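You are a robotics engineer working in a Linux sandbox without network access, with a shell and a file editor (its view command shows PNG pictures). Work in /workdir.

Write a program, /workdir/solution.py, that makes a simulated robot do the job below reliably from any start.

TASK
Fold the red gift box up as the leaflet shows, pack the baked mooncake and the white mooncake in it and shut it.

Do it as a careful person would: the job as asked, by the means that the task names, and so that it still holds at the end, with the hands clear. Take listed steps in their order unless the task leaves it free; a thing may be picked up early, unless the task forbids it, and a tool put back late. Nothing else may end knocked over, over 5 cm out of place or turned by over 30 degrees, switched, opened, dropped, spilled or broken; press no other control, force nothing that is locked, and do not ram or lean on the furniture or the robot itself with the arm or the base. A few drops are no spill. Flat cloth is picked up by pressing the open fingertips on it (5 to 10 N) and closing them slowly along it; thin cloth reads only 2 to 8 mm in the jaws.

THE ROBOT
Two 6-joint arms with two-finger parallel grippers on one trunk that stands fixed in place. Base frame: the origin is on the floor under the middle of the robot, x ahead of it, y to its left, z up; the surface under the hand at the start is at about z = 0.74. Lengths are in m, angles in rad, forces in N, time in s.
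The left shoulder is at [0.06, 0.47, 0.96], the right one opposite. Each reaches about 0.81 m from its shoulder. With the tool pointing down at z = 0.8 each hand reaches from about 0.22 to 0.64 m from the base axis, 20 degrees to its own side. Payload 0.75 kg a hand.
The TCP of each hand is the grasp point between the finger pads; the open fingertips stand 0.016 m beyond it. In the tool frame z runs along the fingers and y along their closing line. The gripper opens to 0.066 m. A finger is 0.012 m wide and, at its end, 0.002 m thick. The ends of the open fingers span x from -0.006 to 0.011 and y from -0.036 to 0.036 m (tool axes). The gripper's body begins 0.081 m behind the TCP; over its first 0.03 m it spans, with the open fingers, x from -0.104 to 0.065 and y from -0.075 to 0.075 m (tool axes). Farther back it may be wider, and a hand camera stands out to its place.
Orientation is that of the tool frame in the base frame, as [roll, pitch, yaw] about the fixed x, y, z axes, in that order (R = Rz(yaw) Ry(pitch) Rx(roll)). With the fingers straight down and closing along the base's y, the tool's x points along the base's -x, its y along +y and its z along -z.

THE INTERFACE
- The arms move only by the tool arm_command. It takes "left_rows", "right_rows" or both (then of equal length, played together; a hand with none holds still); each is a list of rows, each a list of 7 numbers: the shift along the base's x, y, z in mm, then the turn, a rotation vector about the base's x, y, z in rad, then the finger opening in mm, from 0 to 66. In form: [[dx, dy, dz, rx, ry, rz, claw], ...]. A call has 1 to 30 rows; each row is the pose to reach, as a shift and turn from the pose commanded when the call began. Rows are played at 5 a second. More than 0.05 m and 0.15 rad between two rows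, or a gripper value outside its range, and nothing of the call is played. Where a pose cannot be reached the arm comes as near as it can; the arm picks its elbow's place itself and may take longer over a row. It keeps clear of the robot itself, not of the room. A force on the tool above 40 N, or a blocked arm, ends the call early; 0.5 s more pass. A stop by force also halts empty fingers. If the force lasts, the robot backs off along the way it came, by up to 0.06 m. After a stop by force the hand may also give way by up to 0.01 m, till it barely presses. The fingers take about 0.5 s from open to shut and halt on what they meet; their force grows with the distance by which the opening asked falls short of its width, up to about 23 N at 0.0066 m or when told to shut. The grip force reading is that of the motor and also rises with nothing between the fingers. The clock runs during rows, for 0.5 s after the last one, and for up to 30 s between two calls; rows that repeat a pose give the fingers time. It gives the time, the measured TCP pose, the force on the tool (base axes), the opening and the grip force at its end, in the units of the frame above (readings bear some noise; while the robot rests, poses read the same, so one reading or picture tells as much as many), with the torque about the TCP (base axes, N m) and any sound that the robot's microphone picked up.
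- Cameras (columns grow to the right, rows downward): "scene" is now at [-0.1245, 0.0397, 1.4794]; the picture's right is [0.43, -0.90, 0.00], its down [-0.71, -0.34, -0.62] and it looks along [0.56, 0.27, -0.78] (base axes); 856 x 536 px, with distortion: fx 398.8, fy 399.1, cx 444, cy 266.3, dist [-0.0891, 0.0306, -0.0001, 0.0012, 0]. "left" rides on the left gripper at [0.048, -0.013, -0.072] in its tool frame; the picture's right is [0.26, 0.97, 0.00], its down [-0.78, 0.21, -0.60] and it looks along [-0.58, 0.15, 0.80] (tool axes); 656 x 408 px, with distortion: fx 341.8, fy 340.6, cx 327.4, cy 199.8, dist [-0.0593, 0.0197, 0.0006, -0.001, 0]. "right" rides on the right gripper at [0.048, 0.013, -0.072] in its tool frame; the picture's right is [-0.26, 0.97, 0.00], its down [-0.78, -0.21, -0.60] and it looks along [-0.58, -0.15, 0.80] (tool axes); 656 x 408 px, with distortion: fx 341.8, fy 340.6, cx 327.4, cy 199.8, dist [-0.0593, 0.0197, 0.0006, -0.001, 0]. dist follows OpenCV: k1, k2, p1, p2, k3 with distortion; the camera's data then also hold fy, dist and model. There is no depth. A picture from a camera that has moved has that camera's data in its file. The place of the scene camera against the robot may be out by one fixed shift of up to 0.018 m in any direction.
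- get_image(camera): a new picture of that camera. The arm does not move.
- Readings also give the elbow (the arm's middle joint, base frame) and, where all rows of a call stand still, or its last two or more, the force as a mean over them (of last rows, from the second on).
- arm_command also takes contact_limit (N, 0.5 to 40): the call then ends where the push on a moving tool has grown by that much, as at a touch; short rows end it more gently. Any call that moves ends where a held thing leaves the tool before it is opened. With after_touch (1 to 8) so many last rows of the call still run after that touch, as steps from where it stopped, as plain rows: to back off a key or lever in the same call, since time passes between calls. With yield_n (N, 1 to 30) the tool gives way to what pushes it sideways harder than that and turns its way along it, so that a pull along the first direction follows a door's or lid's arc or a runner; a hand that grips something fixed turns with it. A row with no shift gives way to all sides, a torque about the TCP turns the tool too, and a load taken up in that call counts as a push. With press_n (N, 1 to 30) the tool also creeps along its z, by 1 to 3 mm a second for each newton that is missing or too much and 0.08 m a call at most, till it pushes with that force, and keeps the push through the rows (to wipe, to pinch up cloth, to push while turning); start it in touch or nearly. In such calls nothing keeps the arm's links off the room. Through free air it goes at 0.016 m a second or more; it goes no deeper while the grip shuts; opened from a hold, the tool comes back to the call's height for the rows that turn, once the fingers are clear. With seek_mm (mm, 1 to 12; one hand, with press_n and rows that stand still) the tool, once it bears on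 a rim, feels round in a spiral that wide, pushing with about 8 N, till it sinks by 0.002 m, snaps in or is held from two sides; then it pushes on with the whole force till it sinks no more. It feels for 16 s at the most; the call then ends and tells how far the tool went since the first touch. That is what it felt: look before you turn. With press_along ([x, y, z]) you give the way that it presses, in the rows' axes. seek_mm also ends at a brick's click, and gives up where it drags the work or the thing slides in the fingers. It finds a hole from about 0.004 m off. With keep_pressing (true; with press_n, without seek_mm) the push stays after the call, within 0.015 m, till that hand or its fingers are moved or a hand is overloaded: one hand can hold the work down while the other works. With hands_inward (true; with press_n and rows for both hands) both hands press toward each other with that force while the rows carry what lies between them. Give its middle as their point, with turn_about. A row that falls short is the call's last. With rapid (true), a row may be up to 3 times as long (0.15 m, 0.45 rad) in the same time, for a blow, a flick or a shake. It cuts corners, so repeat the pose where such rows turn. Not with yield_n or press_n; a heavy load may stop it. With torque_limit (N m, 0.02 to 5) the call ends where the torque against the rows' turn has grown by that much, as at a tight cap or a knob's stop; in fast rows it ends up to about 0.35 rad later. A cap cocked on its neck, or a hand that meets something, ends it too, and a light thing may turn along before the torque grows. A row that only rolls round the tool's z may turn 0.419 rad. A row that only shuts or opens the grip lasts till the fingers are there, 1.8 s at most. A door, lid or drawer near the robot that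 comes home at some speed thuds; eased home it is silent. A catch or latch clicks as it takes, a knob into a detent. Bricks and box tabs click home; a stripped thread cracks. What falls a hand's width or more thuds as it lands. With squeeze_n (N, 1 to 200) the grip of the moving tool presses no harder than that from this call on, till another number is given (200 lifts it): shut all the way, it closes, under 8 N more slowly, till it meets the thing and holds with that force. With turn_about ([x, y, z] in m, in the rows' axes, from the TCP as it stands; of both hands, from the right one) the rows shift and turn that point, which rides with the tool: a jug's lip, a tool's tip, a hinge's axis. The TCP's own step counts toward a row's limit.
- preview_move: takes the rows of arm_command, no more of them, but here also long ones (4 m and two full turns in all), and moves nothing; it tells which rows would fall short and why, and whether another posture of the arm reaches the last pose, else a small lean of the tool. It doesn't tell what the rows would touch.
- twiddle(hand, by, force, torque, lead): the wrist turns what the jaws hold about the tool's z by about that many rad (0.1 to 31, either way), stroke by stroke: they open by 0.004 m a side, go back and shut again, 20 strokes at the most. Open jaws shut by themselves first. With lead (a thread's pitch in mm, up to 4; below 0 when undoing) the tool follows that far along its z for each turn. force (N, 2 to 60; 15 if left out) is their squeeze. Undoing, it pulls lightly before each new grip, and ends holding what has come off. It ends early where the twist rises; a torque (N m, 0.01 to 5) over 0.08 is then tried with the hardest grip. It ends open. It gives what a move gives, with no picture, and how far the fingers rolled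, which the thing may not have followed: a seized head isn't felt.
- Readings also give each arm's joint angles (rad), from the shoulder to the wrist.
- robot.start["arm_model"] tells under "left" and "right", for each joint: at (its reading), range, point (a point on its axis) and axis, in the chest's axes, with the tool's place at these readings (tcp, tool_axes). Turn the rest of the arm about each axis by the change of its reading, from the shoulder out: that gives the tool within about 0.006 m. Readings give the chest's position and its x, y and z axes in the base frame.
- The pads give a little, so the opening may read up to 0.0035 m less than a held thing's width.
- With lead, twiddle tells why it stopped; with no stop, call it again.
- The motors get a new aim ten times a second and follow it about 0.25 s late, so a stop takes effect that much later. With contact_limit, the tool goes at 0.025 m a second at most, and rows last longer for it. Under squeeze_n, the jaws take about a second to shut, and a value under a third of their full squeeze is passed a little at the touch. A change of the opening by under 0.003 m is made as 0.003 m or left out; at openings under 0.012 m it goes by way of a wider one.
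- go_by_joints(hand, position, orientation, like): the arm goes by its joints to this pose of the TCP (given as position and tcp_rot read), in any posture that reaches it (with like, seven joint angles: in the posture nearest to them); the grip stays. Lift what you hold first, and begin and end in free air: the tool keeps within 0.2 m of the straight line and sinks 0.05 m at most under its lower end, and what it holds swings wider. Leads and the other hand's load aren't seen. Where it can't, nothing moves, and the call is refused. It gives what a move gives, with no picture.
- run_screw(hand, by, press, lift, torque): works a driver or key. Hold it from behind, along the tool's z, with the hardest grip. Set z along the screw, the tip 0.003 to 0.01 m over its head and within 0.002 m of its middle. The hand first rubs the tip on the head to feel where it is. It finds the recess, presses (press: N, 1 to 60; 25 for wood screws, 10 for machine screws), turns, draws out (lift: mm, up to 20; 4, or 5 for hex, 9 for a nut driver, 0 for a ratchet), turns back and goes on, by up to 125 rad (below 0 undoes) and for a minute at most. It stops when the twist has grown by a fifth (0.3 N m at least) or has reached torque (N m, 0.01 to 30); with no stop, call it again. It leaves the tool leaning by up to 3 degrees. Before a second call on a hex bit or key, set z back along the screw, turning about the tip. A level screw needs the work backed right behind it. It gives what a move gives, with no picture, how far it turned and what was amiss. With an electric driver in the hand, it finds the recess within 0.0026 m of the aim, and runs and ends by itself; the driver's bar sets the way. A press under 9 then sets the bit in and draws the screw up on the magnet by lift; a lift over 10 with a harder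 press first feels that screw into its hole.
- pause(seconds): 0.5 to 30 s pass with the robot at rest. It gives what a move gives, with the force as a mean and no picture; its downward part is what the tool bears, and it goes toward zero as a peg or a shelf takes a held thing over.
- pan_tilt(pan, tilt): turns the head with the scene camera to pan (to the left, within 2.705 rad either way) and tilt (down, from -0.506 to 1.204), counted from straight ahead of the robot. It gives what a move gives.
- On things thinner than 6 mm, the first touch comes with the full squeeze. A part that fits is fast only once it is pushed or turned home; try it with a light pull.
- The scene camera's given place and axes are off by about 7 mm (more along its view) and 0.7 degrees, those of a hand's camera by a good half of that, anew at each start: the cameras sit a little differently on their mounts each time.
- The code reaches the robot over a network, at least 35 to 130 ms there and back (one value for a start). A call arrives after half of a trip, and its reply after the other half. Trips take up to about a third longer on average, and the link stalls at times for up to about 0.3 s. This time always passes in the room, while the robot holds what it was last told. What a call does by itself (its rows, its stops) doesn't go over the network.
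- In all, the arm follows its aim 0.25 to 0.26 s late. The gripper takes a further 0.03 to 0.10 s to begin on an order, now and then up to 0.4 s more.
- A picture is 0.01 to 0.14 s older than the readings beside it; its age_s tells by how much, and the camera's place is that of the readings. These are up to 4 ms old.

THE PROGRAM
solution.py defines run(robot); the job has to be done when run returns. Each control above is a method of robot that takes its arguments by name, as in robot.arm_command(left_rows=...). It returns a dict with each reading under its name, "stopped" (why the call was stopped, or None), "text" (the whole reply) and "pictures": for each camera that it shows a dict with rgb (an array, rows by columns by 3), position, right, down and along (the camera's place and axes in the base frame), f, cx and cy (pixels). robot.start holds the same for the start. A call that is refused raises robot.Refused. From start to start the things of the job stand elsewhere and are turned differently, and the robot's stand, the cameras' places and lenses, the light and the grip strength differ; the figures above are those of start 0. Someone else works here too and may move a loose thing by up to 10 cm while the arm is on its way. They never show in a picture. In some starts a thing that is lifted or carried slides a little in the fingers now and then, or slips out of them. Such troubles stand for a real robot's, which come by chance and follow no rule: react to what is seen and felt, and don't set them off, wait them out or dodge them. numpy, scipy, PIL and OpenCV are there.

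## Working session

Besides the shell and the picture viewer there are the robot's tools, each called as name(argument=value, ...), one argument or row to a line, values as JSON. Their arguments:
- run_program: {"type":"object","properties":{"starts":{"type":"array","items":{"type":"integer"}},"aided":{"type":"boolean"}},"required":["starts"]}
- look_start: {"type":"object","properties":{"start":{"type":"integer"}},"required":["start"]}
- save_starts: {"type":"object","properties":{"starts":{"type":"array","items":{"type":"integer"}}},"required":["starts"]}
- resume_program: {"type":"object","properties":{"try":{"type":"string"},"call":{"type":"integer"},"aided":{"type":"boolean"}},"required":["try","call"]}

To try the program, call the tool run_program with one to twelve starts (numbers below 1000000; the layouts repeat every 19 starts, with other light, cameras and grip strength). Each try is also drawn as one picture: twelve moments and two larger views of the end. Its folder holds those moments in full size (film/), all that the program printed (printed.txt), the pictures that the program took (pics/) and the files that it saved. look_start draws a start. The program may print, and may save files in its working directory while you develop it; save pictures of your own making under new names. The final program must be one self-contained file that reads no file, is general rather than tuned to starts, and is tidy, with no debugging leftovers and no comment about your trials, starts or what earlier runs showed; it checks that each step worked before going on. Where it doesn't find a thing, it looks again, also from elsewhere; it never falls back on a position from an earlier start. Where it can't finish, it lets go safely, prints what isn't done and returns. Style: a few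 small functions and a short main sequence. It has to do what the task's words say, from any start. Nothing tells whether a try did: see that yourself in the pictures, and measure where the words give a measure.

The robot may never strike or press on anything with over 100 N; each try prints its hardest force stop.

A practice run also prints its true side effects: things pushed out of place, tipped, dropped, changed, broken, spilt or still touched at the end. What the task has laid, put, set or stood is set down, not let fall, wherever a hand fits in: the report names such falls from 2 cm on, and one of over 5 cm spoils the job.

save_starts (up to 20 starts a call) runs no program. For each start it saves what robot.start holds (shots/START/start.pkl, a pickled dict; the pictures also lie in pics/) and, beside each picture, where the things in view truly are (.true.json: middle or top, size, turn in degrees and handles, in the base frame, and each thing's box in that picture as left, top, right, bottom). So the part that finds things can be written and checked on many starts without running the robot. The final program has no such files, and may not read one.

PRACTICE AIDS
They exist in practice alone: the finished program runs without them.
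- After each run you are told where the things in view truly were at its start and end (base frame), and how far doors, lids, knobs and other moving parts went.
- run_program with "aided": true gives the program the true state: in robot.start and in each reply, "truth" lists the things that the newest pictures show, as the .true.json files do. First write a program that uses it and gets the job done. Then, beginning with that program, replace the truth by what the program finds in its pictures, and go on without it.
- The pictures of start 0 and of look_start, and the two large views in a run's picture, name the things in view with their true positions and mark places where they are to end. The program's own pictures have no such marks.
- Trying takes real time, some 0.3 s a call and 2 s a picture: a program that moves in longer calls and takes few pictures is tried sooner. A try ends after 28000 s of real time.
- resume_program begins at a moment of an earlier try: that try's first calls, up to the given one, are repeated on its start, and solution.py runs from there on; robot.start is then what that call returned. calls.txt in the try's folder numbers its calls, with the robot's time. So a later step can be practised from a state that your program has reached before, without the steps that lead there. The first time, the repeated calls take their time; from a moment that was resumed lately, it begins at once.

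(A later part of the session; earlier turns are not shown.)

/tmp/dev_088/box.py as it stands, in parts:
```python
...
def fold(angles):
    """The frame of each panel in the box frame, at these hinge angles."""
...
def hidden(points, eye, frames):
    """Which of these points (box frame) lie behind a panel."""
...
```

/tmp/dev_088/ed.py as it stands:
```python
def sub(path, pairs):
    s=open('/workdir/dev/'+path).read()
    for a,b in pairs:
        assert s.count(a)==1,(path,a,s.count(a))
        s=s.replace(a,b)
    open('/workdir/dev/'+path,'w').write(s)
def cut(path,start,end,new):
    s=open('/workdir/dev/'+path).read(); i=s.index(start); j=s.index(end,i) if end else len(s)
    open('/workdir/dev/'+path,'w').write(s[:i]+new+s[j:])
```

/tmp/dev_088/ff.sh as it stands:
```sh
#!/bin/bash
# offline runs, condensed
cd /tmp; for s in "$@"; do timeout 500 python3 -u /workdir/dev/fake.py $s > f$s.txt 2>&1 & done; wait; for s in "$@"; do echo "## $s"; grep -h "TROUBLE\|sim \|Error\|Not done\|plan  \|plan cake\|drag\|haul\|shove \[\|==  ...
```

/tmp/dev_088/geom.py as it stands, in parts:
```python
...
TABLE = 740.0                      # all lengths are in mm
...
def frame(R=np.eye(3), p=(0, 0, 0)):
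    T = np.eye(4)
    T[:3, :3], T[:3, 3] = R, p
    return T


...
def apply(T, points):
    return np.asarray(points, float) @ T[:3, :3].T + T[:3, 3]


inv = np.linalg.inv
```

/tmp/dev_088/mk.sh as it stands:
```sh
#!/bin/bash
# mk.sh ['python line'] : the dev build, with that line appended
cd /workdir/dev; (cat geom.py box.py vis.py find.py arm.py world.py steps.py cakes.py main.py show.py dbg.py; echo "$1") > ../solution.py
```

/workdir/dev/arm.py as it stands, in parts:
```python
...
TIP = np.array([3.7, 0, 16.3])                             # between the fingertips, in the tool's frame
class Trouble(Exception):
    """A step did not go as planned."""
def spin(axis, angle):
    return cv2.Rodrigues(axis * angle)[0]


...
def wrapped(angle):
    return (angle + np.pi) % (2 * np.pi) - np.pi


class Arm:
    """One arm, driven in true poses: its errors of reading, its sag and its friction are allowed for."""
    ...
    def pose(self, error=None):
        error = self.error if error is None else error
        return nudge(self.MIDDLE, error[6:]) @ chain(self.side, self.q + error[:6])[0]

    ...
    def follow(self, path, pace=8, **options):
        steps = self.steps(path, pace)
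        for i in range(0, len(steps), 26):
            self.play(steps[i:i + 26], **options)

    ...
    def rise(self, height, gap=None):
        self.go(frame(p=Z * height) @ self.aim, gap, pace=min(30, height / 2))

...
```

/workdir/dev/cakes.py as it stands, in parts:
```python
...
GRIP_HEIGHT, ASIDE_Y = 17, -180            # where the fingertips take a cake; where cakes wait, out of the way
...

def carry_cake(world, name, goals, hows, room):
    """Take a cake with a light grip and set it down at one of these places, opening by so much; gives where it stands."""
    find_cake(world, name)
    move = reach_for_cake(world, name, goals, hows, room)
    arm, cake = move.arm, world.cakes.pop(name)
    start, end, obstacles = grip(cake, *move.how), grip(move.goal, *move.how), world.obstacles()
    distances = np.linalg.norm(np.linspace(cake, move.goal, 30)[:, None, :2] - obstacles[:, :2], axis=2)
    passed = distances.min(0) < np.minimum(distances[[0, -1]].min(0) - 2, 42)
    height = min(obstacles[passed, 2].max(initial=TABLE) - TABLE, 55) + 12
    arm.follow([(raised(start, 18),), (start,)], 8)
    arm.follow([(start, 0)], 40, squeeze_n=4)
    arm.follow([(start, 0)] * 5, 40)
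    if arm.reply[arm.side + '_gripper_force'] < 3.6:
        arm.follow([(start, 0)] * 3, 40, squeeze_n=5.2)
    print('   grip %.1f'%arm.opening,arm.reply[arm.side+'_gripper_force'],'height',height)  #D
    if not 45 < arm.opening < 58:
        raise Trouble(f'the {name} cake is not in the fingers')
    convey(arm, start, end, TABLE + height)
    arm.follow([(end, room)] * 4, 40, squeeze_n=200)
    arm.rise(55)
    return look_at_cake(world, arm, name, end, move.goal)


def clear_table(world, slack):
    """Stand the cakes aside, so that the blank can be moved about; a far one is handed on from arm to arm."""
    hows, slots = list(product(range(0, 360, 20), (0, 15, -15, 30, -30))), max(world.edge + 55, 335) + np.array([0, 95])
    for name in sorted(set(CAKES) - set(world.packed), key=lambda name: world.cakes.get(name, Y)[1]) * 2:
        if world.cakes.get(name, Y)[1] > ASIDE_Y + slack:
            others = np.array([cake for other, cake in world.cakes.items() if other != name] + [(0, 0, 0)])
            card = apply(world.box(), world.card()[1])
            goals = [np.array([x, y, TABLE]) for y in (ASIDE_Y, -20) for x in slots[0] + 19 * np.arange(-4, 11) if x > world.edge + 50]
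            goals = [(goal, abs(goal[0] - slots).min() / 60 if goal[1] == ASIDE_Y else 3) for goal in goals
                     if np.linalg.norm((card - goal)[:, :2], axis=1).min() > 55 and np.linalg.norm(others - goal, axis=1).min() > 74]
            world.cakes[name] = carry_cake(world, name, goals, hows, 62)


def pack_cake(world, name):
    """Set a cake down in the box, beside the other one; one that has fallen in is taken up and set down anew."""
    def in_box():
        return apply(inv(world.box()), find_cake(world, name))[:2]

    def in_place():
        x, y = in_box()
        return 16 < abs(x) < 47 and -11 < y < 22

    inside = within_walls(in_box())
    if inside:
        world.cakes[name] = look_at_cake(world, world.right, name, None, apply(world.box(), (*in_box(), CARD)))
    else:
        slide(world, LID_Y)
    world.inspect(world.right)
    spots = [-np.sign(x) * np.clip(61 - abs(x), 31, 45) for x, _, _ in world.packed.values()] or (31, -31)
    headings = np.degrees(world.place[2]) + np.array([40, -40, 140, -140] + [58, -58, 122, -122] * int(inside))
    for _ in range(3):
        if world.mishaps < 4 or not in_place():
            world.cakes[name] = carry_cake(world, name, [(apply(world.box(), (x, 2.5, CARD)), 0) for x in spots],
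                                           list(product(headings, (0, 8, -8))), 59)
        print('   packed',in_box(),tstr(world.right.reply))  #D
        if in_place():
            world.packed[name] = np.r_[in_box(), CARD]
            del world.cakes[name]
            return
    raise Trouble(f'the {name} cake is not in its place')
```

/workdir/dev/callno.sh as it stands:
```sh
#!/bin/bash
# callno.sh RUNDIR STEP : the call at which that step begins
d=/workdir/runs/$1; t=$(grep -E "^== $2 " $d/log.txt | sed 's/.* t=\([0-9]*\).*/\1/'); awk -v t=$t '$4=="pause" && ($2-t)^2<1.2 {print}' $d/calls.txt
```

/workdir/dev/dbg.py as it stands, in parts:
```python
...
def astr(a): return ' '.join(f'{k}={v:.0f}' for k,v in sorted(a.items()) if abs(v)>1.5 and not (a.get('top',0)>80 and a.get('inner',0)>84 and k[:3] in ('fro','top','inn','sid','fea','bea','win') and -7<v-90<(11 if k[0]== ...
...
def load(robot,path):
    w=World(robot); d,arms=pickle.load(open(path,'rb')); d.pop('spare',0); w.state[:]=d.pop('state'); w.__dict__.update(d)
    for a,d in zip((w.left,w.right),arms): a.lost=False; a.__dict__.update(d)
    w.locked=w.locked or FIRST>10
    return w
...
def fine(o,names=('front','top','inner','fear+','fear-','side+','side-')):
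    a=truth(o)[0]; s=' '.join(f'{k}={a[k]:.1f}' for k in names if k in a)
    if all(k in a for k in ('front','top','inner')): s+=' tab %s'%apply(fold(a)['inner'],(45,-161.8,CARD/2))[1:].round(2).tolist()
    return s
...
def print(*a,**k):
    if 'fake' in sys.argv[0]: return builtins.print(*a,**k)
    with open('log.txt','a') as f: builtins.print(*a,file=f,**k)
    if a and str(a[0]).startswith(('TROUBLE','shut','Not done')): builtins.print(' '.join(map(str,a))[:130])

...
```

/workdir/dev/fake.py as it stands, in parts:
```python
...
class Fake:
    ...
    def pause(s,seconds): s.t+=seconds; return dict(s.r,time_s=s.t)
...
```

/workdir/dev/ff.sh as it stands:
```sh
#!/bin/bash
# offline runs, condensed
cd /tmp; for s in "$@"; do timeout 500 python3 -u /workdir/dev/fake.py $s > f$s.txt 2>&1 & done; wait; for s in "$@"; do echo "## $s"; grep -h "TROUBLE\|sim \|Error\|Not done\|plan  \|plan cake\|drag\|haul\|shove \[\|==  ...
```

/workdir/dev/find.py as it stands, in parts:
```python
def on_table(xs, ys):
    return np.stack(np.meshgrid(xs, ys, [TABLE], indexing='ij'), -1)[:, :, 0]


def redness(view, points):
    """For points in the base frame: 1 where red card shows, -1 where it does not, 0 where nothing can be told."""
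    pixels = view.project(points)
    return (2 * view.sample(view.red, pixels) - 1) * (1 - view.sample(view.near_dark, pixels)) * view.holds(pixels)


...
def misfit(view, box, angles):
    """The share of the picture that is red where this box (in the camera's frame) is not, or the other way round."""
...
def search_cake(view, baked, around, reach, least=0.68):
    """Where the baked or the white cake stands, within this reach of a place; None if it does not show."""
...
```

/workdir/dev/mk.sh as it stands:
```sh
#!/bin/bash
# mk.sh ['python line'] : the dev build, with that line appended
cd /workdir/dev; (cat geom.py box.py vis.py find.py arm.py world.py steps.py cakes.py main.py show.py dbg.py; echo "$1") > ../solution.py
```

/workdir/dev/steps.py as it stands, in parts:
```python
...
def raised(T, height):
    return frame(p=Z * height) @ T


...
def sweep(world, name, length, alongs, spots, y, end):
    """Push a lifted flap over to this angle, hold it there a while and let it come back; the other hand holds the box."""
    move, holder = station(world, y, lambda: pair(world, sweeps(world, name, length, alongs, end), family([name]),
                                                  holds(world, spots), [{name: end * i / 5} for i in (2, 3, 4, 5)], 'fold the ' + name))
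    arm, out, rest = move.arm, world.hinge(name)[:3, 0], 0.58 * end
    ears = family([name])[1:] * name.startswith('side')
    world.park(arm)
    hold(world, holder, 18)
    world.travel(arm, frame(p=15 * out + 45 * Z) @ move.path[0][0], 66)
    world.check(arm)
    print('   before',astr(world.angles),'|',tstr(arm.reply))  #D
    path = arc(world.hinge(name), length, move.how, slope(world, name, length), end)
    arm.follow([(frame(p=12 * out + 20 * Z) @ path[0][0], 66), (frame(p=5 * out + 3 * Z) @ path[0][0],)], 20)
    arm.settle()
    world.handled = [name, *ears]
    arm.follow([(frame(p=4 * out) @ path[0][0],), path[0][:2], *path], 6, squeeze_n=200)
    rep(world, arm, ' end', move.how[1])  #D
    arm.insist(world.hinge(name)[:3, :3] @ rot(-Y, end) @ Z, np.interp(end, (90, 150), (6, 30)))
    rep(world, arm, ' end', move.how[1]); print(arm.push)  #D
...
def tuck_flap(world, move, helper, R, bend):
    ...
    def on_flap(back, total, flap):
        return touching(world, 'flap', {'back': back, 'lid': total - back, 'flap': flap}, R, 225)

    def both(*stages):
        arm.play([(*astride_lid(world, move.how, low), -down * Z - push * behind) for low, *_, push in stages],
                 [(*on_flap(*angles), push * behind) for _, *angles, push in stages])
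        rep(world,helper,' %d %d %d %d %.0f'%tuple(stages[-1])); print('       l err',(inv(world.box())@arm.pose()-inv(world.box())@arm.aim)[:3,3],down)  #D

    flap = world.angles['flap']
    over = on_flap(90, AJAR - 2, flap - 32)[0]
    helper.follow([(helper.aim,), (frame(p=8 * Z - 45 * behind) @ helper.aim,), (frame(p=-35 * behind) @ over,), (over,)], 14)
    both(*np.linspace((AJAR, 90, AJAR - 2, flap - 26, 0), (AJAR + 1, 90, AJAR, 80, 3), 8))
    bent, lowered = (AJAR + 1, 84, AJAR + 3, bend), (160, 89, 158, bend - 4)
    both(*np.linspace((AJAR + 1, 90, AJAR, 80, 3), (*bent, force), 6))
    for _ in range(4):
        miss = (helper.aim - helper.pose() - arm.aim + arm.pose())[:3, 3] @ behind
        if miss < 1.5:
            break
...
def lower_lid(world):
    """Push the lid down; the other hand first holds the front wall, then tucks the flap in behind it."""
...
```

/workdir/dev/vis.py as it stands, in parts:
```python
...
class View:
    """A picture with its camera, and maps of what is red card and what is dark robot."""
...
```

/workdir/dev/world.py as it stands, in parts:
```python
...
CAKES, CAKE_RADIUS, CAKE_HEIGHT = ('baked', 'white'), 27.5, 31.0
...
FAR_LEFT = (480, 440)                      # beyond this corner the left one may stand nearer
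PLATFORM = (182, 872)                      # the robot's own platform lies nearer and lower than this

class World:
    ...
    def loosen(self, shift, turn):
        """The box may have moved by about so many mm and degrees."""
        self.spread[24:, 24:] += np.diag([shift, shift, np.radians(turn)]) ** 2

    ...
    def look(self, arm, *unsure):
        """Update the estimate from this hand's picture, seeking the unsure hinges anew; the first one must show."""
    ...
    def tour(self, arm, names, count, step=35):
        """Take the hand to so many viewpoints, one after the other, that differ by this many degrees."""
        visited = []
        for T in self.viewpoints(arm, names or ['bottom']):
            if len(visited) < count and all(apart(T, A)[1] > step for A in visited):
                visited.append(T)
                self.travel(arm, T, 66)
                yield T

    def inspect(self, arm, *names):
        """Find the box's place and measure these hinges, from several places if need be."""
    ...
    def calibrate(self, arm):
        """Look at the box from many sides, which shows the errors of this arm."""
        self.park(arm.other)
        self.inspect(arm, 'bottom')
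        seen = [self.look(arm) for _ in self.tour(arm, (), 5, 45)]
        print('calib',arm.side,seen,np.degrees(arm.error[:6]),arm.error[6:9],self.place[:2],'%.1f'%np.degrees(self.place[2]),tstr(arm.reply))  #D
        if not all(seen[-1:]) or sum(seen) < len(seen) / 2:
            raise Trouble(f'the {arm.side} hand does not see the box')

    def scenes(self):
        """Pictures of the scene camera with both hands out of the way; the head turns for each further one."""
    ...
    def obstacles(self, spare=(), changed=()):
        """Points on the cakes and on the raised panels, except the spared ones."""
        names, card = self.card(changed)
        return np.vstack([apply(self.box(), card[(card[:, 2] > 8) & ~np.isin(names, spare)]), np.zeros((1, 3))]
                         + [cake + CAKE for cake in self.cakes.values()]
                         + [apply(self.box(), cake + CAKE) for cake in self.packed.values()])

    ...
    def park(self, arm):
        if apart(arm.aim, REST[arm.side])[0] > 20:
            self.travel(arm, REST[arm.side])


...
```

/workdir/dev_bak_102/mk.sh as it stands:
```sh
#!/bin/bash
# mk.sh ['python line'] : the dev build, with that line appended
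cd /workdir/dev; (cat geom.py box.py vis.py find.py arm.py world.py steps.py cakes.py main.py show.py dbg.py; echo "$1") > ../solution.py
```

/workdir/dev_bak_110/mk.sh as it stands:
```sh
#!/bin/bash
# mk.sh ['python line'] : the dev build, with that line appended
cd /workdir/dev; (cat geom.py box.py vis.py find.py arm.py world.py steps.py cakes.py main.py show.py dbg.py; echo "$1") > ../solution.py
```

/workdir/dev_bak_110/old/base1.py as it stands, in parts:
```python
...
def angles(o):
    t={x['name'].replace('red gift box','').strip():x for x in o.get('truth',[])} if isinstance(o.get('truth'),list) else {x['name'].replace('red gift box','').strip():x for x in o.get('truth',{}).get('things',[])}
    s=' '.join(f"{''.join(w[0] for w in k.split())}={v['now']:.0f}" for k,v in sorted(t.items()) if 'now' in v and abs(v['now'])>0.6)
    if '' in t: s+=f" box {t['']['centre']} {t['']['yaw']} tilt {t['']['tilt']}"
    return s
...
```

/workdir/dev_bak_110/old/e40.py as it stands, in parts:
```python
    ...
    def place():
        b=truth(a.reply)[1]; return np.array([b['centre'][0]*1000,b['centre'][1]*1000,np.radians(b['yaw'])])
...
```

```bash
cd /workdir; python3 - <<'E'
import glob,cv2,numpy as np
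fs=sorted(glob.glob('runs/113_start14/pics/*scene.png'),key=lambda f:int(f.split('/')[-1].split('_')[0]))
print(fs[-22:])
a=cv2.imread(fs[-3]); b=cv2.imread(fs[-1])
cv2.imwrite('/tmp/a.png',np.hstack([a[60:400,250:700],b[60:400,400:850]]))
E
grep -n "def survey" -A28 dev/world.py; grep -n "def search_box" -A16 dev/find.py
```

```text
['runs/113_start14/pics/376_scene.png', 'runs/113_start14/pics/724_scene.png', 'runs/113_start14/pics/835_scene.png', 'runs/113_start14/pics/837_scene.png', 'runs/113_start14/pics/839_scene.png', 'runs/113_start14/pics/841_scene.png', 'runs/113_start14/pics/848_scene.png', 'runs/113_start14/pics/850_scene.png', 'runs/113_start14/pics/852_scene.png', 'runs/113_start14/pics/854_scene.png', 'runs/113_start14/pics/861_scene.png', 'runs/113_start14/pics/863_scene.png', 'runs/113_start14/pics/865_scene.png', 'runs/113_start14/pics/867_scene.png', 'runs/113_start14/pics/874_scene.png', 'runs/113_start14/pics/876_scene.png', 'runs/113_start14/pics/878_scene.png', 'runs/113_start14/pics/880_scene.png', 'runs/113_start14/pics/887_scene.png', 'runs/113_start14/pics/889_scene.png', 'runs/113_start14/pics/891_scene.png', 'runs/113_start14/pics/893_scene.png']
176:    def survey(self, measure):
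177-        """Find the box and the loose cakes anew with the scene camera; then measure the box with the nearer hand."""
178-        found, cakes = (0,), {name: None for name in CAKES if name not in self.packed}
179-        flat = max(self.angles.values()) < 25
180-        turns = np.arange(-180, 180, 4) if flat else np.arange(-60, 61, 4)
181-        for view in self.scenes():
182-            found = max(found, search_box(view, self.angles, wrapped(self.place[2] + np.radians(turns))))
183-            cakes = {name: search_cake(view, name == 'baked', Arm.MIDDLE * (1, 0, 1), 450) if cake is None else cake
184-                     for name, cake in cakes.items()}
185-            if found[0] > 0.7 and all(cake is not None for cake in cakes.values()):
186-                break
187-        self.cakes = {name: cake for name, cake in cakes.items() if cake is not None}
188-        print('survey',np.array(found),cakes)  #D
189-        if found[0] < 0.35:
190-            raise Trouble('cannot find the box')
191-        self.place[:] = found[1:]
192-        self.loosen(18, 4)
193-        rough = self.box()[:3, 3]
194-        measure(self.left if self.place[1] > 0 else self.right)
195-        shift = self.box()[:3, 3] - rough
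196-        if np.linalg.norm(shift) < 70 and flat:
197-            self.scene_shift += shift
198-            self.cakes = {name: cake + shift for name, cake in self.cakes.items()}
199-
200-    def card(self, changed=()):
201-        """Points all over the card, in the box's frame, and the panel of each."""
202-        names = np.array(list(PANELS))[CHART[SURFACE[:, 1] + 250, SURFACE[:, 0] + 250]]
203-        return names, carry(fold({**self.angles, **dict(changed)}), names, SURFACE + Z * CARD / 2)
204-
13:def search_box(view, angles, yaws):
14-    """How well the box, folded like this, covers what is red where it does so best, and that place (x, y, yaw)."""
15-    ground, patch = on_table(np.arange(-100, 1000, 5), np.arange(-600, 850, 5)), on_table(*[np.arange(-280, 281, 5)] * 2)
16-    red, frames, found = np.float32(redness(view, ground)), fold(angles), []
17-    for yaw in yaws:
18-        box = frame(spin(Z, yaw), Z * TABLE)
19-        eye = view.pose[:3, 3] - (420, 150, 0)
20-        shape = np.float32(hidden(apply(inv(box), patch.reshape(-1, 3)), apply(inv(box), eye), frames).reshape(patch.shape[:2]))
21-        match = cv2.matchTemplate(red, 2 * shape - cv2.dilate(shape, np.ones((7, 7))), cv2.TM_CCORR) / shape.sum()
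22-        _, score, _, (column, row) = cv2.minMaxLoc(match)
23-        found.append((score, *ground[row + 56, column + 56, :2], yaw))
24-    print('search',['%.2f %d %d %.0f'%(a,b,c,np.degrees(d)) for a,b,c,d in (max(found),max(f for f in found if abs(wrapped(f[3]-max(found)[3]))>0.5))])  #D
25-    return max(found)
26-
27-
28-def misfit(view, box, angles):
29-    """The share of the picture that is red where this box (in the camera's frame) is not, or the other way round."""
```

View /tmp/a.png

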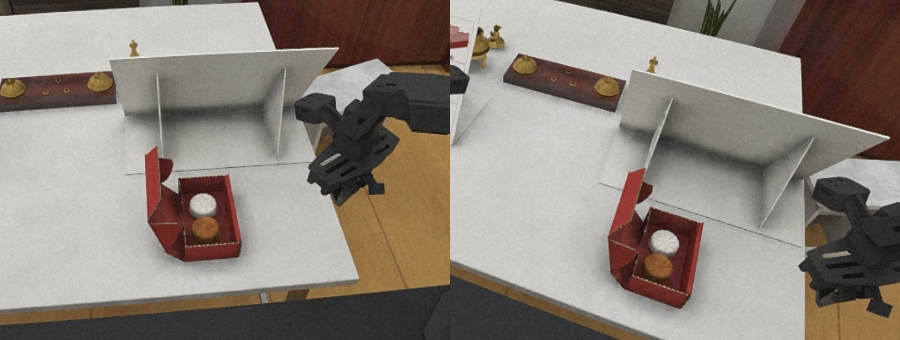

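```bash
cd /workdir/dev; python3 - <<'E'
from ed import *
sub('find.py',[('''def search_box(view, angles, yaws):
    """How well the box, folded like this, covers what is red where it does so best, and that place (x, y, yaw)."""''',
'''def search_box(view, angles, yaws, near):
    """How well the box, folded like this and seen as from near there, covers what is red at best, and where (x, y, yaw)."""'''),
("eye = view.pose[:3, 3] - (420, 150, 0)","eye = view.pose[:3, 3] - (*near, 0)")])
sub('world.py',[('''        turns = np.arange(-180, 180, 4) if flat else np.arange(-60, 61, 4)
        for view in self.scenes():
            found = max(found, search_box(view, self.angles, wrapped(self.place[2] + np.radians(turns))))
''','''        yaws = wrapped(self.place[2] + np.radians(np.arange(-180, 180, 4) if flat else np.arange(-60, 61, 4)))
        shapes = [self.angles] + [{**self.angles, **lid} for lid in (SPRUNG, SHUT) if 'lid' in self.handled]
        for view in self.scenes():
            found = max(found, *[search_box(view, shape, yaws, Arm.MIDDLE[:2] if flat else self.place[:2]) for shape in shapes])
'''),
('''        if found[0] < 0.35:
            raise Trouble('cannot find the box')
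        self.place[:] = found[1:]
''','''        if found[0] > (0.35 if flat else 0.45):
            self.place[:] = found[1:]
        elif flat:
            raise Trouble('cannot find the box')
'''),
('''PLATFORM = (182, 872) ''','''SPRUNG, SHUT = {'back': 46, 'lid': 34, 'flap': 56}, {'back': 88, 'lid': 94, 'flap': 84}      # the lid after a push
PLATFORM = (182, 872) '''),
('''        visited = []
        for T in self.viewpoints''','''        self.park(arm.other)
        visited = []
        for T in self.viewpoints'''),
('''        self.park(arm.other)
        self.inspect(arm, 'bottom')
''','''        self.inspect(arm, 'bottom')
'''),
])
E
grep -n "def stays_shut" -A32 steps.py; grep -n "world.inspect(arm, name)" -B3 -A4 steps.py | sed -n 9,30p; grep -n "^BOARDS" -B2 -A5 world.py
```

```text
742:def stays_shut(world, arm):
743-    """Whether the box looks shut. Till then the hands keep clear of a lid that has sprung open again."""
744-    def expect(*angles):
745-        for name, angle in zip(('back', 'lid', 'flap'), angles):
746-            world.expect(name, angle, 3)
747-
748-    expect(46, 38, 60)
749-    world.robot.pause(seconds=6)
750-    for _ in world.tour(arm, (), 3):
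751-        expect(88, 94, 84)
752-        if world.look(arm):
753-            return world.angles['back'] + world.angles['lid'] > 174
754-        expect(46, 38, 60)
755-    return False
756-
757-
758-def shut_lid(world):
759-    for _ in range(3):
760-        arm = lower_lid(world)
761-        if stays_shut(world, arm):
762-            print('shut',astr(world.angles),'|',fine(arm.reply,('back','lid','flap','wing+','wing-','bear+','bear-','front')))  #D
763-            return
764-        world.inspect(arm, 'back', 'lid', 'flap')
765-    raise Trouble('the lid does not stay shut')
--
467-            world.check(arm)
468-            print(name,'seen %.1f'%world.angles[name],tstr(arm.reply))  #D
469-        turn_ear(world, arm, name, move.how, 165, False)
470:        world.inspect(arm, name)
471-        holder.arm.rise(40)
472-        print(name,'seen %.1f'%world.angles[name],tstr(arm.reply))  #D
473-        if world.angles[name] > 72:
474-            return
2-# ---------------------------------------------------------------- what is known
3-CAKES, CAKE_RADIUS, CAKE_HEIGHT = ('baked', 'white'), 27.5, 31.0
4:BOARDS, ALLEY = 300, (430, 770)            # two leaflets stand this far back on the table, and leave this span of it free
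5-FAR_LEFT = (480, 440)                      # beyond this corner the left one may stand nearer
6-SPRUNG, SHUT = {'back': 46, 'lid': 34, 'flap': 56}, {'back': 88, 'lid': 94, 'flap': 84}      # the lid after a push
7-PLATFORM = (182, 872)                      # the robot's own platform lies nearer and lower than this
8-
9-
```

```bash
cd /workdir/dev; python3 - <<'E'
from ed import *
cut('steps.py',"def stays_shut(world, arm):",None,'''def stays_shut(world, arm):
    """Whether the box looks shut. Till then the hands keep clear of a lid that has sprung open again."""
    def expect(shape):
        for name, angle in shape.items():
            world.expect(name, angle, 3)

    expect(SPRUNG)
    world.robot.pause(seconds=6)
    for _ in world.tour(arm, (), 3):
        expect(SHUT)
        if world.look(arm):
            return lid_is_down(world)
        expect(SPRUNG)
    return False


def lid_is_down(world):
    return world.angles['back'] + world.angles['lid'] > 174


def shut_lid(world):
    for _ in range(3):
        if not lid_is_down(world):
            lower_lid(world)
        if stays_shut(world, world.right):
            print('shut',astr(world.angles),'|',fine(world.right.reply,('back','lid','flap','wing+','wing-','bear+','bear-','front')))  #D
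            return
        world.inspect(world.right, *SHUT)
    raise Trouble('the lid does not stay shut')
''')
sub('steps.py',[('''    world.park(arm)
    return holder.arm


def stays_shut''','''    world.park(arm)


def stays_shut'''),
('''        world.inspect(arm, name)
        holder.arm.rise(40)
''','''        holder.arm.rise(40)
        world.inspect(arm, name)
'''),
('''    flap = world.angles['flap']
    over =''','''    flap, world.handled = world.angles['flap'], list(SHUT)
    over ='''),
])
sub('world.py',[('''            found = max(found, *[search_box(view, shape, yaws, Arm.MIDDLE[:2] if flat else self.place[:2]) for shape in shapes])
''','''            found = max(found, *[(*search_box(view, shape, yaws, Arm.MIDDLE[:2] if flat else self.place[:2]), i)
                                 for i, shape in enumerate(shapes)])
'''),
("            self.place[:] = found[1:]\n","            self.place[:], self.angles = found[1:4], shapes[found[4]]\n"),
("SPRUNG, SHUT = {'back': 46, 'lid': 34, 'flap': 56}","SPRUNG, SHUT = {'back': 46, 'lid': 38, 'flap': 60}")])
E
./mk.sh; cd /workdir; cat > /tmp/t1.py <<'E'
import sys,json,pickle,glob,cv2,numpy as np
sys.path.insert(0,'/workdir'); import solution as S, builtins
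S.print=lambda *a:None
def view(f):
    d=json.load(open(f[:-3]+'json')); d['rgb']=cv2.imread(f)[...,::-1]; return S.View(d)
for run,st,pics in (('113_start14',20,('835','837','839','841')),('113_start19',19,None),('113_start41',20,None),('113_start20',20,None)):
    d,_=pickle.load(open(f'runs/{run}/w{st}.pkl','rb')); place=d['state'][24:]
    fs=sorted(glob.glob(f'runs/{run}/pics/*scene.png'),key=lambda f:int(f.split('/')[-1].split('_')[0]))
    for f in ([f'runs/{run}/pics/{p}_scene.png' for p in pics] if pics else fs[-2:]):
        v=view(f); v.pose[:3,3]+=d['scene_shift']
        print(f[5:],place[:2].round(),['%.2f %d %d %.0f'%(a,b,c,np.degrees(e)) for a,b,c,e in (S.search_box(v,{**d['angles'],**s},place[2]+np.radians(np.arange(-60,61,4)),place[:2]) for s in ({},S.SPRUNG,S.SHUT))])
E
python3 /tmp/t1.py fake
```

```text
113_start14/pics/835_scene.png [396. -69.] ['0.40 410 -95 60', '0.67 395 -85 -0', '0.59 390 -25 4']
113_start14/pics/837_scene.png [396. -69.] ['0.41 415 -95 60', '0.65 395 -85 -0', '0.58 390 -25 4']
113_start14/pics/839_scene.png [396. -69.] ['0.41 395 -90 60', '0.64 380 -75 8', '0.58 385 -80 -0']
113_start14/pics/841_scene.png [396. -69.] ['0.41 405 -90 60', '0.64 390 -80 -4', '0.54 390 -85 -0']
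113_start19/pics/1049_scene.png [386. -69.] ['0.93 380 -70 1', '0.76 390 -10 -15', '0.94 410 50 33']
113_start19/pics/1051_scene.png [386. -69.] ['0.93 365 -75 1', '0.72 380 -20 -19', '0.81 400 40 37']
113_start41/pics/704_scene.png [402. -74.] ['0.97 410 75 55', '0.90 410 65 59', '1.09 415 -65 -1']
113_start41/pics/873_scene.png [402. -74.] ['0.92 400 -80 -1', '0.69 405 -10 -5', '0.87 440 40 23']
113_start20/pics/873_scene.png [403. -70.] ['0.90 395 -80 4', '0.65 395 -5 -0', '0.83 430 45 32']
113_start20/pics/875_scene.png [403. -70.] ['0.87 400 -75 -0', '0.67 410 -15 -16', '0.89 435 50 32']
```

```bash
cd /workdir/dev; python3 - <<'E'
from ed import *
cut('find.py',"def search_box(","def misfit(",'''def search_box(view, shapes, yaws, near):
    """How well the box, seen as from near there, covers what is red at best; that place (x, y, yaw); in which of the shapes."""
    ground, patch = on_table(np.arange(-100, 1000, 5), np.arange(-600, 850, 5)), on_table(*[np.arange(-280, 281, 5)] * 2)
    red, eye, found = np.float32(redness(view, ground)), view.pose[:3, 3] - (*near, 0), []
    for angles, yaw in product(shapes, yaws):
        to_box = inv(frame(spin(Z, yaw), Z * TABLE))
        shape = np.float32(hidden(apply(to_box, patch.reshape(-1, 3)), apply(to_box, eye), fold(angles)).reshape(patch.shape[:2]))
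        match = cv2.matchTemplate(red, 2 * shape - cv2.dilate(shape, np.ones((7, 7))), cv2.TM_CCORR)
        _, area, _, (column, row) = cv2.minMaxLoc(match)
        found.append(SimpleNamespace(area=area, score=area / shape.sum(), place=(*ground[row + 56, column + 56, :2], yaw), angles=angles))
    return max(found, key=lambda fit: fit.area)


''')
cut('world.py',"        found, cakes = (0,)","        self.loosen(18, 4)",'''        fits, cakes = [], {name: None for name in CAKES if name not in self.packed}
        flat = max(self.angles.values()) < 25
        yaws = wrapped(self.place[2] + np.radians(np.arange(-180, 180, 4) if flat else np.arange(-60, 61, 4)))
        shapes = [self.angles] + [{**self.angles, **lid} for lid in (SPRUNG, SHUT) if 'lid' in self.handled]
        for view in self.scenes():
            fits.append(search_box(view, shapes, yaws, Arm.MIDDLE[:2] if flat else self.place[:2]))
            found = max(fits, key=lambda fit: fit.score)
            cakes = {name: search_cake(view, name == 'baked', Arm.MIDDLE * (1, 0, 1), 450) if cake is None else cake
                     for name, cake in cakes.items()}
            if found.score > (0.7 if flat else 0.6) and all(cake is not None for cake in cakes.values()):
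                break
        self.cakes = {name: cake for name, cake in cakes.items() if cake is not None}
        print('survey %.2f'%found.score,np.array(found.place),astr(found.angles),cakes)  #D
        if found.score > (0.35 if flat else 0.45):
            self.place[:], self.angles = found.place, found.angles
        elif flat:
            raise Trouble('cannot find the box')
''')
E
./mk.sh; cd /workdir; python3 - <<'E'
s=open('/tmp/t1.py').read()
i=s.index("        print(f[5:]")
s=s[:i]+"        r=S.search_box(v,[{**d['angles'],**s} for s in ({},S.SPRUNG,S.SHUT)],place[2]+np.radians(np.arange(-60,61,4)),place[:2]); print(f[5:],place[:2].round(),'%.2f'%r.score,np.round(r.place,2),round(r.angles['back']),round(r.angles['lid']))\n"
open('/tmp/t1.py','w').write(s)
E
python3 /tmp/t1.py fake; dev/callno.sh 113_start17 19;  dev/callno.sh 113_start17 20
```

```text
113_start14/pics/835_scene.png [396. -69.] 0.67 [395. -85.  -0.] 46 38
113_start14/pics/837_scene.png [396. -69.] 0.65 [395. -85.  -0.] 46 38
113_start14/pics/839_scene.png [396. -69.] 0.64 [380.  -75.    0.1] 46 38
113_start14/pics/841_scene.png [396. -69.] 0.64 [390.  -80.   -0.1] 46 38
113_start19/pics/1049_scene.png [386. -69.] 0.93 [380. -70.   0.] 43 0
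113_start19/pics/1051_scene.png [386. -69.] 0.93 [365. -75.   0.] 43 0
113_start41/pics/704_scene.png [402. -74.] 0.92 [410.  -55.    0.3] 43 2
113_start41/pics/873_scene.png [402. -74.] 0.92 [400. -80.  -0.] 43 2
113_start20/pics/873_scene.png [403. -70.] 0.89 [395. -75.  -0.] 41 -1
113_start20/pics/875_scene.png [403. -70.] 0.87 [400. -75.  -0.] 41 -1
729 1532.3 s pause
754 1563.3 s pause
```

```bash
cd /workdir/dev; cat > t_drop.txt <<'E'
FIRST,LAST,STATE=19,LAST_,'/workdir/runs/113_start17/w19.pkl'
_convey=convey; N=[0]
def convey(arm,start,end,clear):
    N[0]+=1
    if N[0]==1 and DROP is not None:
        al=lambda T: raised(T, clear + GRIP_HEIGHT - apply(T, TIP)[2])
        arm.follow([(al(start),),(frame(p=DROP)@al(end),)],15); arm.follow([(arm.aim,66)]*3,40,squeeze_n=200); raise Trouble('dropped')
    _convey(arm,start,end,max(clear,TABLE+H))
_insist=Arm.insist; K=[0]
def insist(self,d,most):
    r=_insist(self,d,most)
    if most==AT and not K[0]:
        K[0]=1; raise Trouble('injected')
    return r
Arm.insist=insist
E
./mk.sh "LAST_,DROP,H,AT=99,(0,0,0),12,10
$(cat t_drop.txt)"; cd ..; python3 -c "import solution"
```

```text
(no output)
```

resume_program(
  try="113_start17",
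  call=729,
  aided=true,
)

```text
start 17: the program ran to its end; ended at 1683 s after 88 calls; force stops 0; side effects: white mooncake was dropped, not set down; white mooncake was let fall 6 cm into its place; picture: runs/114_start17/film.png
truly, at the start (base frame, m): red gift box middle [0.415, 0.246, 0.741], turned 156.0 degrees; baked mooncake middle [0.45, -0.065, 0.755], turned -84.0 degrees; red gift box inside top [0.414, 0.244, 0.743], turned 156.0 degrees; white mooncake middle [0.45, -0.201, 0.755], turned 5.0 degrees; red gift box lid flap middle [0.327, 0.048, 0.741], turned to -0.0 degrees (shut 90.0, open 0.0); red gift box left lid wing middle [0.439, 0.069, 0.741], turned to 0.0 degrees (shut 90.0, open 0.0); red gift box lid middle [0.354, 0.11, 0.741], turned to -0.0 degrees (shut 90.0, open 0.0); red gift box right side middle [0.317, 0.29, 0.741], turned to -0.0 degrees (shut 90.0, open 0.0); red gift box right front ear middle [0.349, 0.36, 0.741], turned to -0.0 degrees (shut 90.0, open 0.0); red gift box front wall middle [0.447, 0.316, 0.741], turned to -0.0 degrees (shut 90.0, open 0.0); red gift box wall top middle [0.458, 0.343, 0.741], turned to -0.0 degrees (shut 90.0, open 0.0); red gift box right back ear middle [0.286, 0.219, 0.741], turned to 0.0 degrees (shut 90.0, open 0.0); red gift box inner wall middle [0.47, 0.369, 0.741], turned to -0.0 degrees (shut 90.0, open 0.0); red gift box back wall middle [0.383, 0.175, 0.741], turned to -0.0 degrees (shut 90.0, open 0.0); red gift box right lid wing middle [0.267, 0.146, 0.741], turned to 0.0 degrees (shut 90.0, open 0.0); altar set leaflet middle [0.641, -0.18, 0.873], turned 90.0 degrees
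truly, at the end (base frame, m): red gift box wall top middle [0.41, -0.116, 0.793], turned to 86.3 degrees (shut 90.0, open 0.0); red gift box front wall middle [0.41, -0.12, 0.767], turned to 89.4 degrees (shut 90.0, open 0.0); red gift box lid flap middle [0.41, -0.108, 0.775], turned to 88.9 degrees (shut 90.0, open 0.0); red gift box inner wall middle [0.41, -0.113, 0.768], turned to 92.9 degrees (shut 90.0, open 0.0); red gift box left lid wing middle [0.334, -0.064, 0.777], turned to 93.3 degrees (shut 90.0, open 0.0); red gift box left side middle [0.329, -0.068, 0.767], turned to 90.5 degrees (shut 90.0, open 0.0); red gift box lid middle [0.41, -0.061, 0.794], turned to 90.6 degrees (shut 90.0, open 0.0); red gift box back wall middle [0.41, -0.015, 0.767], turned to 87.5 degrees (shut 90.0, open 0.0); red gift box right side middle [0.492, -0.068, 0.767], turned to 90.5 degrees (shut 90.0, open 0.0); altar set leaflet middle [0.641, -0.18, 0.873], turned 90.0 degrees; gift box leaflet middle [0.649, 0.58, 0.873], turned -90.0 degrees
truly, parts that move: red gift box lid flap turns from 90 (shut) to 0 (open) degrees: -0 at the start, -0.1 to 112.8 on the way, 88.9 at the end; red gift box left lid wing turns from 90 (shut) to 0 (open) degrees: 0 at the start, 0 to 166.7 on the way, 93.3 at the end; red gift box lid turns from 90 (shut) to 0 (open) degrees: -0 at the start, -0.5 to 90.6 on the way, 90.6 at the end; red gift box right side turns from 90 (shut) to 0 (open) degrees: -0 at the start, -0 to 160.4 on the way, 90.5 at the end; red gift box right front ear turns from 90 (shut) to 0 (open) degrees: -0 at the start, -76.4 to 168.4 on the way, 89.6 at the end; red gift box front wall turns from 90 (shut) to 0 (open) degrees: -0 at the start, -0.2 to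 90.6 on the way, 89.4 at the end; red gift box wall top turns from 90 (shut) to 0 (open) degrees: -0 at the start, -0.1 to 98.4 on the way, 86.3 at the end; red gift box right back ear turns from 90 (shut) to 0 (open) degrees: 0 at the start, -76.3 to 167.1 on the way, 90.4 at the end
TROUBLE pack_cake ('white',) dropped | back=42 box [407. -66. 741.] -1 t0
TROUBLE shut_lid () injected | back=89 flap=90 lid=90 box [409. -65. 741.] 0 t0
shut back=90 flap=84 lid=88 | back=87.5 lid=90.6 flap=88.9 wing+=96.9 wing-=93.3 bear+=90.4 front=89.4 tab [-44.08, 0.97]
```

```bash
cd /workdir/dev; ./mk.sh "LAST_,DROP,H,AT=19,(0,0,0),30,0
$(cat t_drop.txt)"; grep -v "^look\|^cake" ../runs/114_start17/log.txt | cut -c1-160 | head -30
```

```text
== 19 pack_cake white t=1534 cpu 2 wall 974
  plan cake (np.float64(-140.87831196394112), 0) | r cost 0.87 tilt 0 az -180 cam -51
   cake white [2] [ 448.  -197.6  740. ] seen [ 455.1 -200.4  740. ] true [ 450. -201.  755.]
   close [3] [-1.2 -0.4  0. ]
   grip 51.0 2.4 height 64.95475686895031
TROUBLE pack_cake ('white',) dropped | back=42 box [407. -66. 741.] -1 t0
   arrive right [ 2.8  5.9 10.7] [0.1 0.7 0.2] True
survey 0.85 [405. -65.  -0.] back=40 flap=48 lid=2 {'white': array([446.2, -59.4, 740. ])}
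   cake white [5] [446.2 -59.4 742.9] seen [441.7 -58.4 742.9] true [438. -61. 758.]
  plan cake (np.float64(139.41966908566314), -8) | r cost 0.94 tilt 8 az -131 cam -131
   cake white [7] [441.7 -58.4 742.9] seen [441.4 -59.  742.9] true [438. -61. 758.]
   close [8] [-0.1  0.4  0. ]
   grip 51.2 4.8 height 12.0
   grip 51.2 4.4
   cake white [9] [441.8 -61.1 742.9] seen [443.9 -59.2 742.9] true [441. -60. 758.]
   packed [33.9  4.5] back=42 flap=51 box [407. -66. 741.] -1 t0
== 20 shut_lid t=1599 cpu 10 wall 1025
  plan  | l cost 0.33 tilt 41 az 89 cam 179 | r cost 0.31 tilt 58 az -91 cam 89
 4 l tip [  0.1 169.9  71.9] err [-0.1  0.3 -2.3] gap 66 F [-1.6  1.8 -3. ] | back=60 flap=51 lid=2 box [407. -66. 741.] -1 t0
 in l tip [ 2.2 57.5 41.7] err [ 2.1  0.9 -1.5] gap 66 F [-5.4  7.5  3.5] | back=91 flap=51 lid=53 box [407. -66. 741.] -1 t0
 146 90 145 80 3 r tip [  1.  -46.1  88.8] err [1.1 1.1 2. ] gap 0 F [-4.9 -4.6  3.9] | back=90 flap=77 lid=56 box [407. -66. 741.] -1 t0
       l err [ 1.5  0.9 -2.8] 6.0
 146 84 148 112 6 r tip [  7.1 -33.3  77.5] err [ 6.9 -3.   4.3] gap 0 F [-3.3 -7.5  3.8] | back=86 flap=100 lid=64 box [409. -64. 741.] 0 t0
       l err [ 1.9  1.  -3.7] 6.0
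 146 84 148 112 10 r tip [  8.1 -32.8  77.7] err [ 7.8 -2.5  4.5] gap 0 F [-2.7 -7.5  4. ] | back=85 flap=100 lid=64 box [409. -64. 741.] 0 t0
       l err [ 1.1  1.  -3.7] 6.0
 146 84 148 112 14 r tip [  7.4 -30.8  78.2] err [ 7.1 -0.5  4.9] gap 0 F [-2.9 -8.1  5.3] | back=86 flap=108 lid=64 box [409. -64. 741.] 0 t0
       l err [ 1.7  0.9 -3.8] 6.0
 160 89 158 108 9 r tip [  1.4 -38.2  60.6] err [1.4 1.4 2.3] gap 0 F [ 0.2 -2.3  1.7] | back=90 flap=113 lid=68 box [410. -65. 741.] 0 t0
       l err [ 2.  -0.4  0.1] 6.0
```

resume_program(
  try="113_start17",
  call=729,
  aided=true,
)

```text
start 17: the program ran to its end; ended at 1603 s after 53 calls; force stops 0; side effects: none; picture: runs/115_start17/film.png
truly, at the start (base frame, m): red gift box middle [0.415, 0.246, 0.741], turned 156.0 degrees; baked mooncake middle [0.45, -0.065, 0.755], turned -84.0 degrees; red gift box inside top [0.414, 0.244, 0.743], turned 156.0 degrees; white mooncake middle [0.45, -0.201, 0.755], turned 5.0 degrees; red gift box lid flap middle [0.327, 0.048, 0.741], turned to -0.0 degrees (shut 90.0, open 0.0); red gift box left lid wing middle [0.439, 0.069, 0.741], turned to 0.0 degrees (shut 90.0, open 0.0); red gift box lid middle [0.354, 0.11, 0.741], turned to -0.0 degrees (shut 90.0, open 0.0); red gift box right side middle [0.317, 0.29, 0.741], turned to -0.0 degrees (shut 90.0, open 0.0); red gift box right front ear middle [0.349, 0.36, 0.741], turned to -0.0 degrees (shut 90.0, open 0.0); red gift box front wall middle [0.447, 0.316, 0.741], turned to -0.0 degrees (shut 90.0, open 0.0); red gift box wall top middle [0.458, 0.343, 0.741], turned to -0.0 degrees (shut 90.0, open 0.0); red gift box right back ear middle [0.286, 0.219, 0.741], turned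 to 0.0 degrees (shut 90.0, open 0.0); red gift box inner wall middle [0.47, 0.369, 0.741], turned to -0.0 degrees (shut 90.0, open 0.0); red gift box back wall middle [0.383, 0.175, 0.741], turned to -0.0 degrees (shut 90.0, open 0.0); red gift box right lid wing middle [0.267, 0.146, 0.741], turned to 0.0 degrees (shut 90.0, open 0.0); altar set leaflet middle [0.641, -0.18, 0.873], turned 90.0 degrees
truly, at the end (base frame, m): red gift box middle [0.407, -0.066, 0.741], turned -1.0 degrees; baked mooncake middle [0.38, -0.06, 0.758], turned -77.0 degrees; red gift box inside top [0.407, -0.064, 0.743], turned -1.0 degrees; white mooncake middle [0.439, -0.063, 0.758], turned 5.0 degrees; red gift box wall top middle [0.407, -0.114, 0.793], turned to 86.3 degrees (shut 90.0, open 0.0); red gift box front wall middle [0.407, -0.118, 0.767], turned to 89.5 degrees (shut 90.0, open 0.0); red gift box inner wall middle [0.407, -0.11, 0.768], turned to 92.9 degrees (shut 90.0, open 0.0); red gift box left side middle [0.326, -0.065, 0.767], turned to 90.5 degrees (shut 90.0, open 0.0); red gift box left back ear middle [0.355, -0.018, 0.767], turned to 91.3 degrees (shut 90.0, open 0.0); red gift box lid flap middle [0.409, 0.091, 0.86], turned to 51.2 degrees (shut 90.0, open 0.0); red gift box right side middle [0.488, -0.067, 0.767], turned to 90.5 degrees (shut 90.0, open 0.0); red gift box left lid wing middle [0.332, 0.049, 0.822], turned to 93.4 degrees (shut 90.0, open 0.0); red gift box right back ear middle [0.46, -0.019, 0.767], turned to 92.6 degrees (shut 90.0, open 0.0); red gift box back wall middle [0.408, 0.005, 0.759], turned to 41.9 degrees (shut 90.0, open 0.0); red gift box lid middle [0.408, 0.058, 0.807], turned to 0.9 degrees (shut 90.0, open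 0.0); red gift box right lid wing middle [0.483, 0.047, 0.822], turned to 97.0 degrees (shut 90.0, open 0.0)
truly, parts that move: red gift box lid flap turns from 90 (shut) to 0 (open) degrees: -0 at the start, -0 to 51.2 on the way, 51.2 at the end; red gift box left lid wing turns from 90 (shut) to 0 (open) degrees: 0 at the start, 0 to 93.4 on the way, 93.4 at the end; red gift box lid turns from 90 (shut) to 0 (open) degrees: -0 at the start, -0 to 0.9 on the way, 0.9 at the end; red gift box right side turns from 90 (shut) to 0 (open) degrees: -0 at the start, -0 to 90.5 on the way, 90.5 at the end; red gift box right front ear turns from 90 (shut) to 0 (open) degrees: -0 at the start, -0 to -0 on the way, -0 at the end; red gift box front wall turns from 90 (shut) to 0 (open) degrees: -0 at the start, -0 to 89.5 on the way, 89.5 at the end; red gift box wall top turns from 90 (shut) to 0 (open) degrees: -0 at the start, -0 to 86.3 on the way, 86.3 at the end; red gift box right back ear turns from 90 (shut) to 0 (open) degrees: 0 at the start, 0 to 92.6 on the way, 92.6 at the end
TROUBLE pack_cake ('white',) dropped | back=42 flap=51 box [407. -66. 741.] -1 t0
```

```bash
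cd /workdir/dev; ./mk.sh "LAST_,DROP,H,AT=19,(0,0,0),19,0
$(cat t_drop.txt)"
```

```text
(no output)
```

resume_program(
  try="113_start17",
  call=729,
  aided=true,
)

```text
start 17: the program ran to its end; ended at 1604 s after 54 calls; force stops 0; side effects: white mooncake was dropped, not set down; white mooncake was let fall 5 cm into its place; picture: runs/116_start17/film.png
truly, at the start (base frame, m): red gift box middle [0.415, 0.246, 0.741], turned 156.0 degrees; baked mooncake middle [0.45, -0.065, 0.755], turned -84.0 degrees; red gift box inside top [0.414, 0.244, 0.743], turned 156.0 degrees; white mooncake middle [0.45, -0.201, 0.755], turned 5.0 degrees; red gift box lid flap middle [0.327, 0.048, 0.741], turned to -0.0 degrees (shut 90.0, open 0.0); red gift box left lid wing middle [0.439, 0.069, 0.741], turned to 0.0 degrees (shut 90.0, open 0.0); red gift box lid middle [0.354, 0.11, 0.741], turned to -0.0 degrees (shut 90.0, open 0.0); red gift box right side middle [0.317, 0.29, 0.741], turned to -0.0 degrees (shut 90.0, open 0.0); red gift box right front ear middle [0.349, 0.36, 0.741], turned to -0.0 degrees (shut 90.0, open 0.0); red gift box front wall middle [0.447, 0.316, 0.741], turned to -0.0 degrees (shut 90.0, open 0.0); red gift box wall top middle [0.458, 0.343, 0.741], turned to -0.0 degrees (shut 90.0, open 0.0); red gift box right back ear middle [0.286, 0.219, 0.741], turned to 0.0 degrees (shut 90.0, open 0.0); red gift box inner wall middle [0.47, 0.369, 0.741], turned to -0.0 degrees (shut 90.0, open 0.0); red gift box back wall middle [0.383, 0.175, 0.741], turned to -0.0 degrees (shut 90.0, open 0.0); red gift box right lid wing middle [0.267, 0.146, 0.741], turned to 0.0 degrees (shut 90.0, open 0.0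); altar set leaflet middle [0.641, -0.18, 0.873], turned 90.0 degrees
truly, at the end (base frame, m): red gift box middle [0.407, -0.066, 0.741], turned -1.0 degrees; baked mooncake middle [0.38, -0.06, 0.758], turned -78.0 degrees; red gift box inside top [0.407, -0.065, 0.743], turned -1.0 degrees; white mooncake middle [0.44, -0.065, 0.758], turned 4.0 degrees; red gift box wall top middle [0.407, -0.115, 0.793], turned to 86.3 degrees (shut 90.0, open 0.0); red gift box front wall middle [0.407, -0.118, 0.767], turned to 89.5 degrees (shut 90.0, open 0.0); red gift box inner wall middle [0.407, -0.111, 0.768], turned to 92.9 degrees (shut 90.0, open 0.0); red gift box left side middle [0.326, -0.065, 0.767], turned to 90.5 degrees (shut 90.0, open 0.0); red gift box left back ear middle [0.355, -0.018, 0.767], turned to 91.3 degrees (shut 90.0, open 0.0); red gift box lid flap middle [0.41, 0.09, 0.859], turned to 51.2 degrees (shut 90.0, open 0.0); red gift box right side middle [0.489, -0.068, 0.767], turned to 90.5 degrees (shut 90.0, open 0.0); red gift box left lid wing middle [0.333, 0.049, 0.821], turned to 93.4 degrees (shut 90.0, open 0.0); red gift box right back ear middle [0.461, -0.02, 0.767], turned to 92.6 degrees (shut 90.0, open 0.0); red gift box back wall middle [0.409, 0.004, 0.759], turned to 41.7 degrees (shut 90.0, open 0.0); red gift box lid middle [0.409, 0.058, 0.807], turned to 0.8 degrees (shut 90.0, open 0.0); red gift box right lid wing middle [0.484, 0.046, 0.821], turned to 97.0 degrees (shut 90.0, open 0.0)
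truly, parts that move: red gift box lid flap turns from 90 (shut) to 0 (open) degrees: -0 at the start, -0 to 51.2 on the way, 51.2 at the end; red gift box left lid wing turns from 90 (shut) to 0 (open) degrees: 0 at the start, 0 to 93.4 on the way, 93.4 at the end; red gift box lid turns from 90 (shut) to 0 (open) degrees: -0 at the start, -0 to 0.9 on the way, 0.8 at the end; red gift box right side turns from 90 (shut) to 0 (open) degrees: -0 at the start, -0 to 90.5 on the way, 90.5 at the end; red gift box right front ear turns from 90 (shut) to 0 (open) degrees: -0 at the start, -0 to -0 on the way, -0 at the end; red gift box front wall turns from 90 (shut) to 0 (open) degrees: -0 at the start, -0 to 89.5 on the way, 89.5 at the end; red gift box wall top turns from 90 (shut) to 0 (open) degrees: -0 at the start, -0 to 86.3 on the way, 86.3 at the end; red gift box right back ear turns from 90 (shut) to 0 (open) degrees: 0 at the start, 0 to 92.6 on the way, 92.6 at the end
TROUBLE pack_cake ('white',) dropped | back=42 flap=51 box [407. -66. 741.] -1 t0
```

```bash
cd /workdir/dev; python3 - <<'E'
from ed import *
sub('cakes.py',[('''def carry_cake(world, name, goals, hows, room):
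    """Take a cake with a light grip and set it down at one of these places, opening by so much; gives where it stands."""''',
'''def carry_cake(world, name, goals, hows, room, lift):
    """Take a cake with a light grip, lift it at least so high and set it down at one of these places,
    opening the fingers to leave so much room; gives where it stands."""'''),
("height = min(obstacles[passed, 2].max(initial=TABLE) - TABLE, 55) + 12","height = np.clip(obstacles[passed, 2].max(initial=TABLE) - TABLE + 12, lift, 67)"),
("goals, hows, 62)","goals, hows, 62, 12)"),
("(0, 8, -8))), 59)","(0, 8, -8))), 59, 36)")])
E
./mk.sh; ./ff.sh 2
```

```text
## 2
== 0;== 1; s -50 to [282. 277.] ; d to [337. 50.] ;== 2; d to [332. 160.] ;== 3; d to [341. 50.] ;== 4; d to [350. 160.] ; d to [364. 160.] ; d to [350. 50.] ; d to [371. 50.] ;== 5; d to [350. 50.] ;== 6; d to [386. 50.] ;== 7;== 8;== 9;== 10;== 11; haul l 0.45 grip 8.6 to [405. 160.] ;== 12;== 13;== 14; d to [352. -70.] ;== 15; haul r 0.04 grip 8.6 to [386. -70.] ; haul r 0.00 grip 8.6 to [372. -70.] ;== 16; haul r 0.00 grip 8.6 to [386. -70.] ;== 17;== 18;== 19; plan cake (np.float64(140.0), 0) | r 0.81;== 20;sim 1134.9999999999986 calls 595 pics 108 cpu 133.3635811805725;
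```

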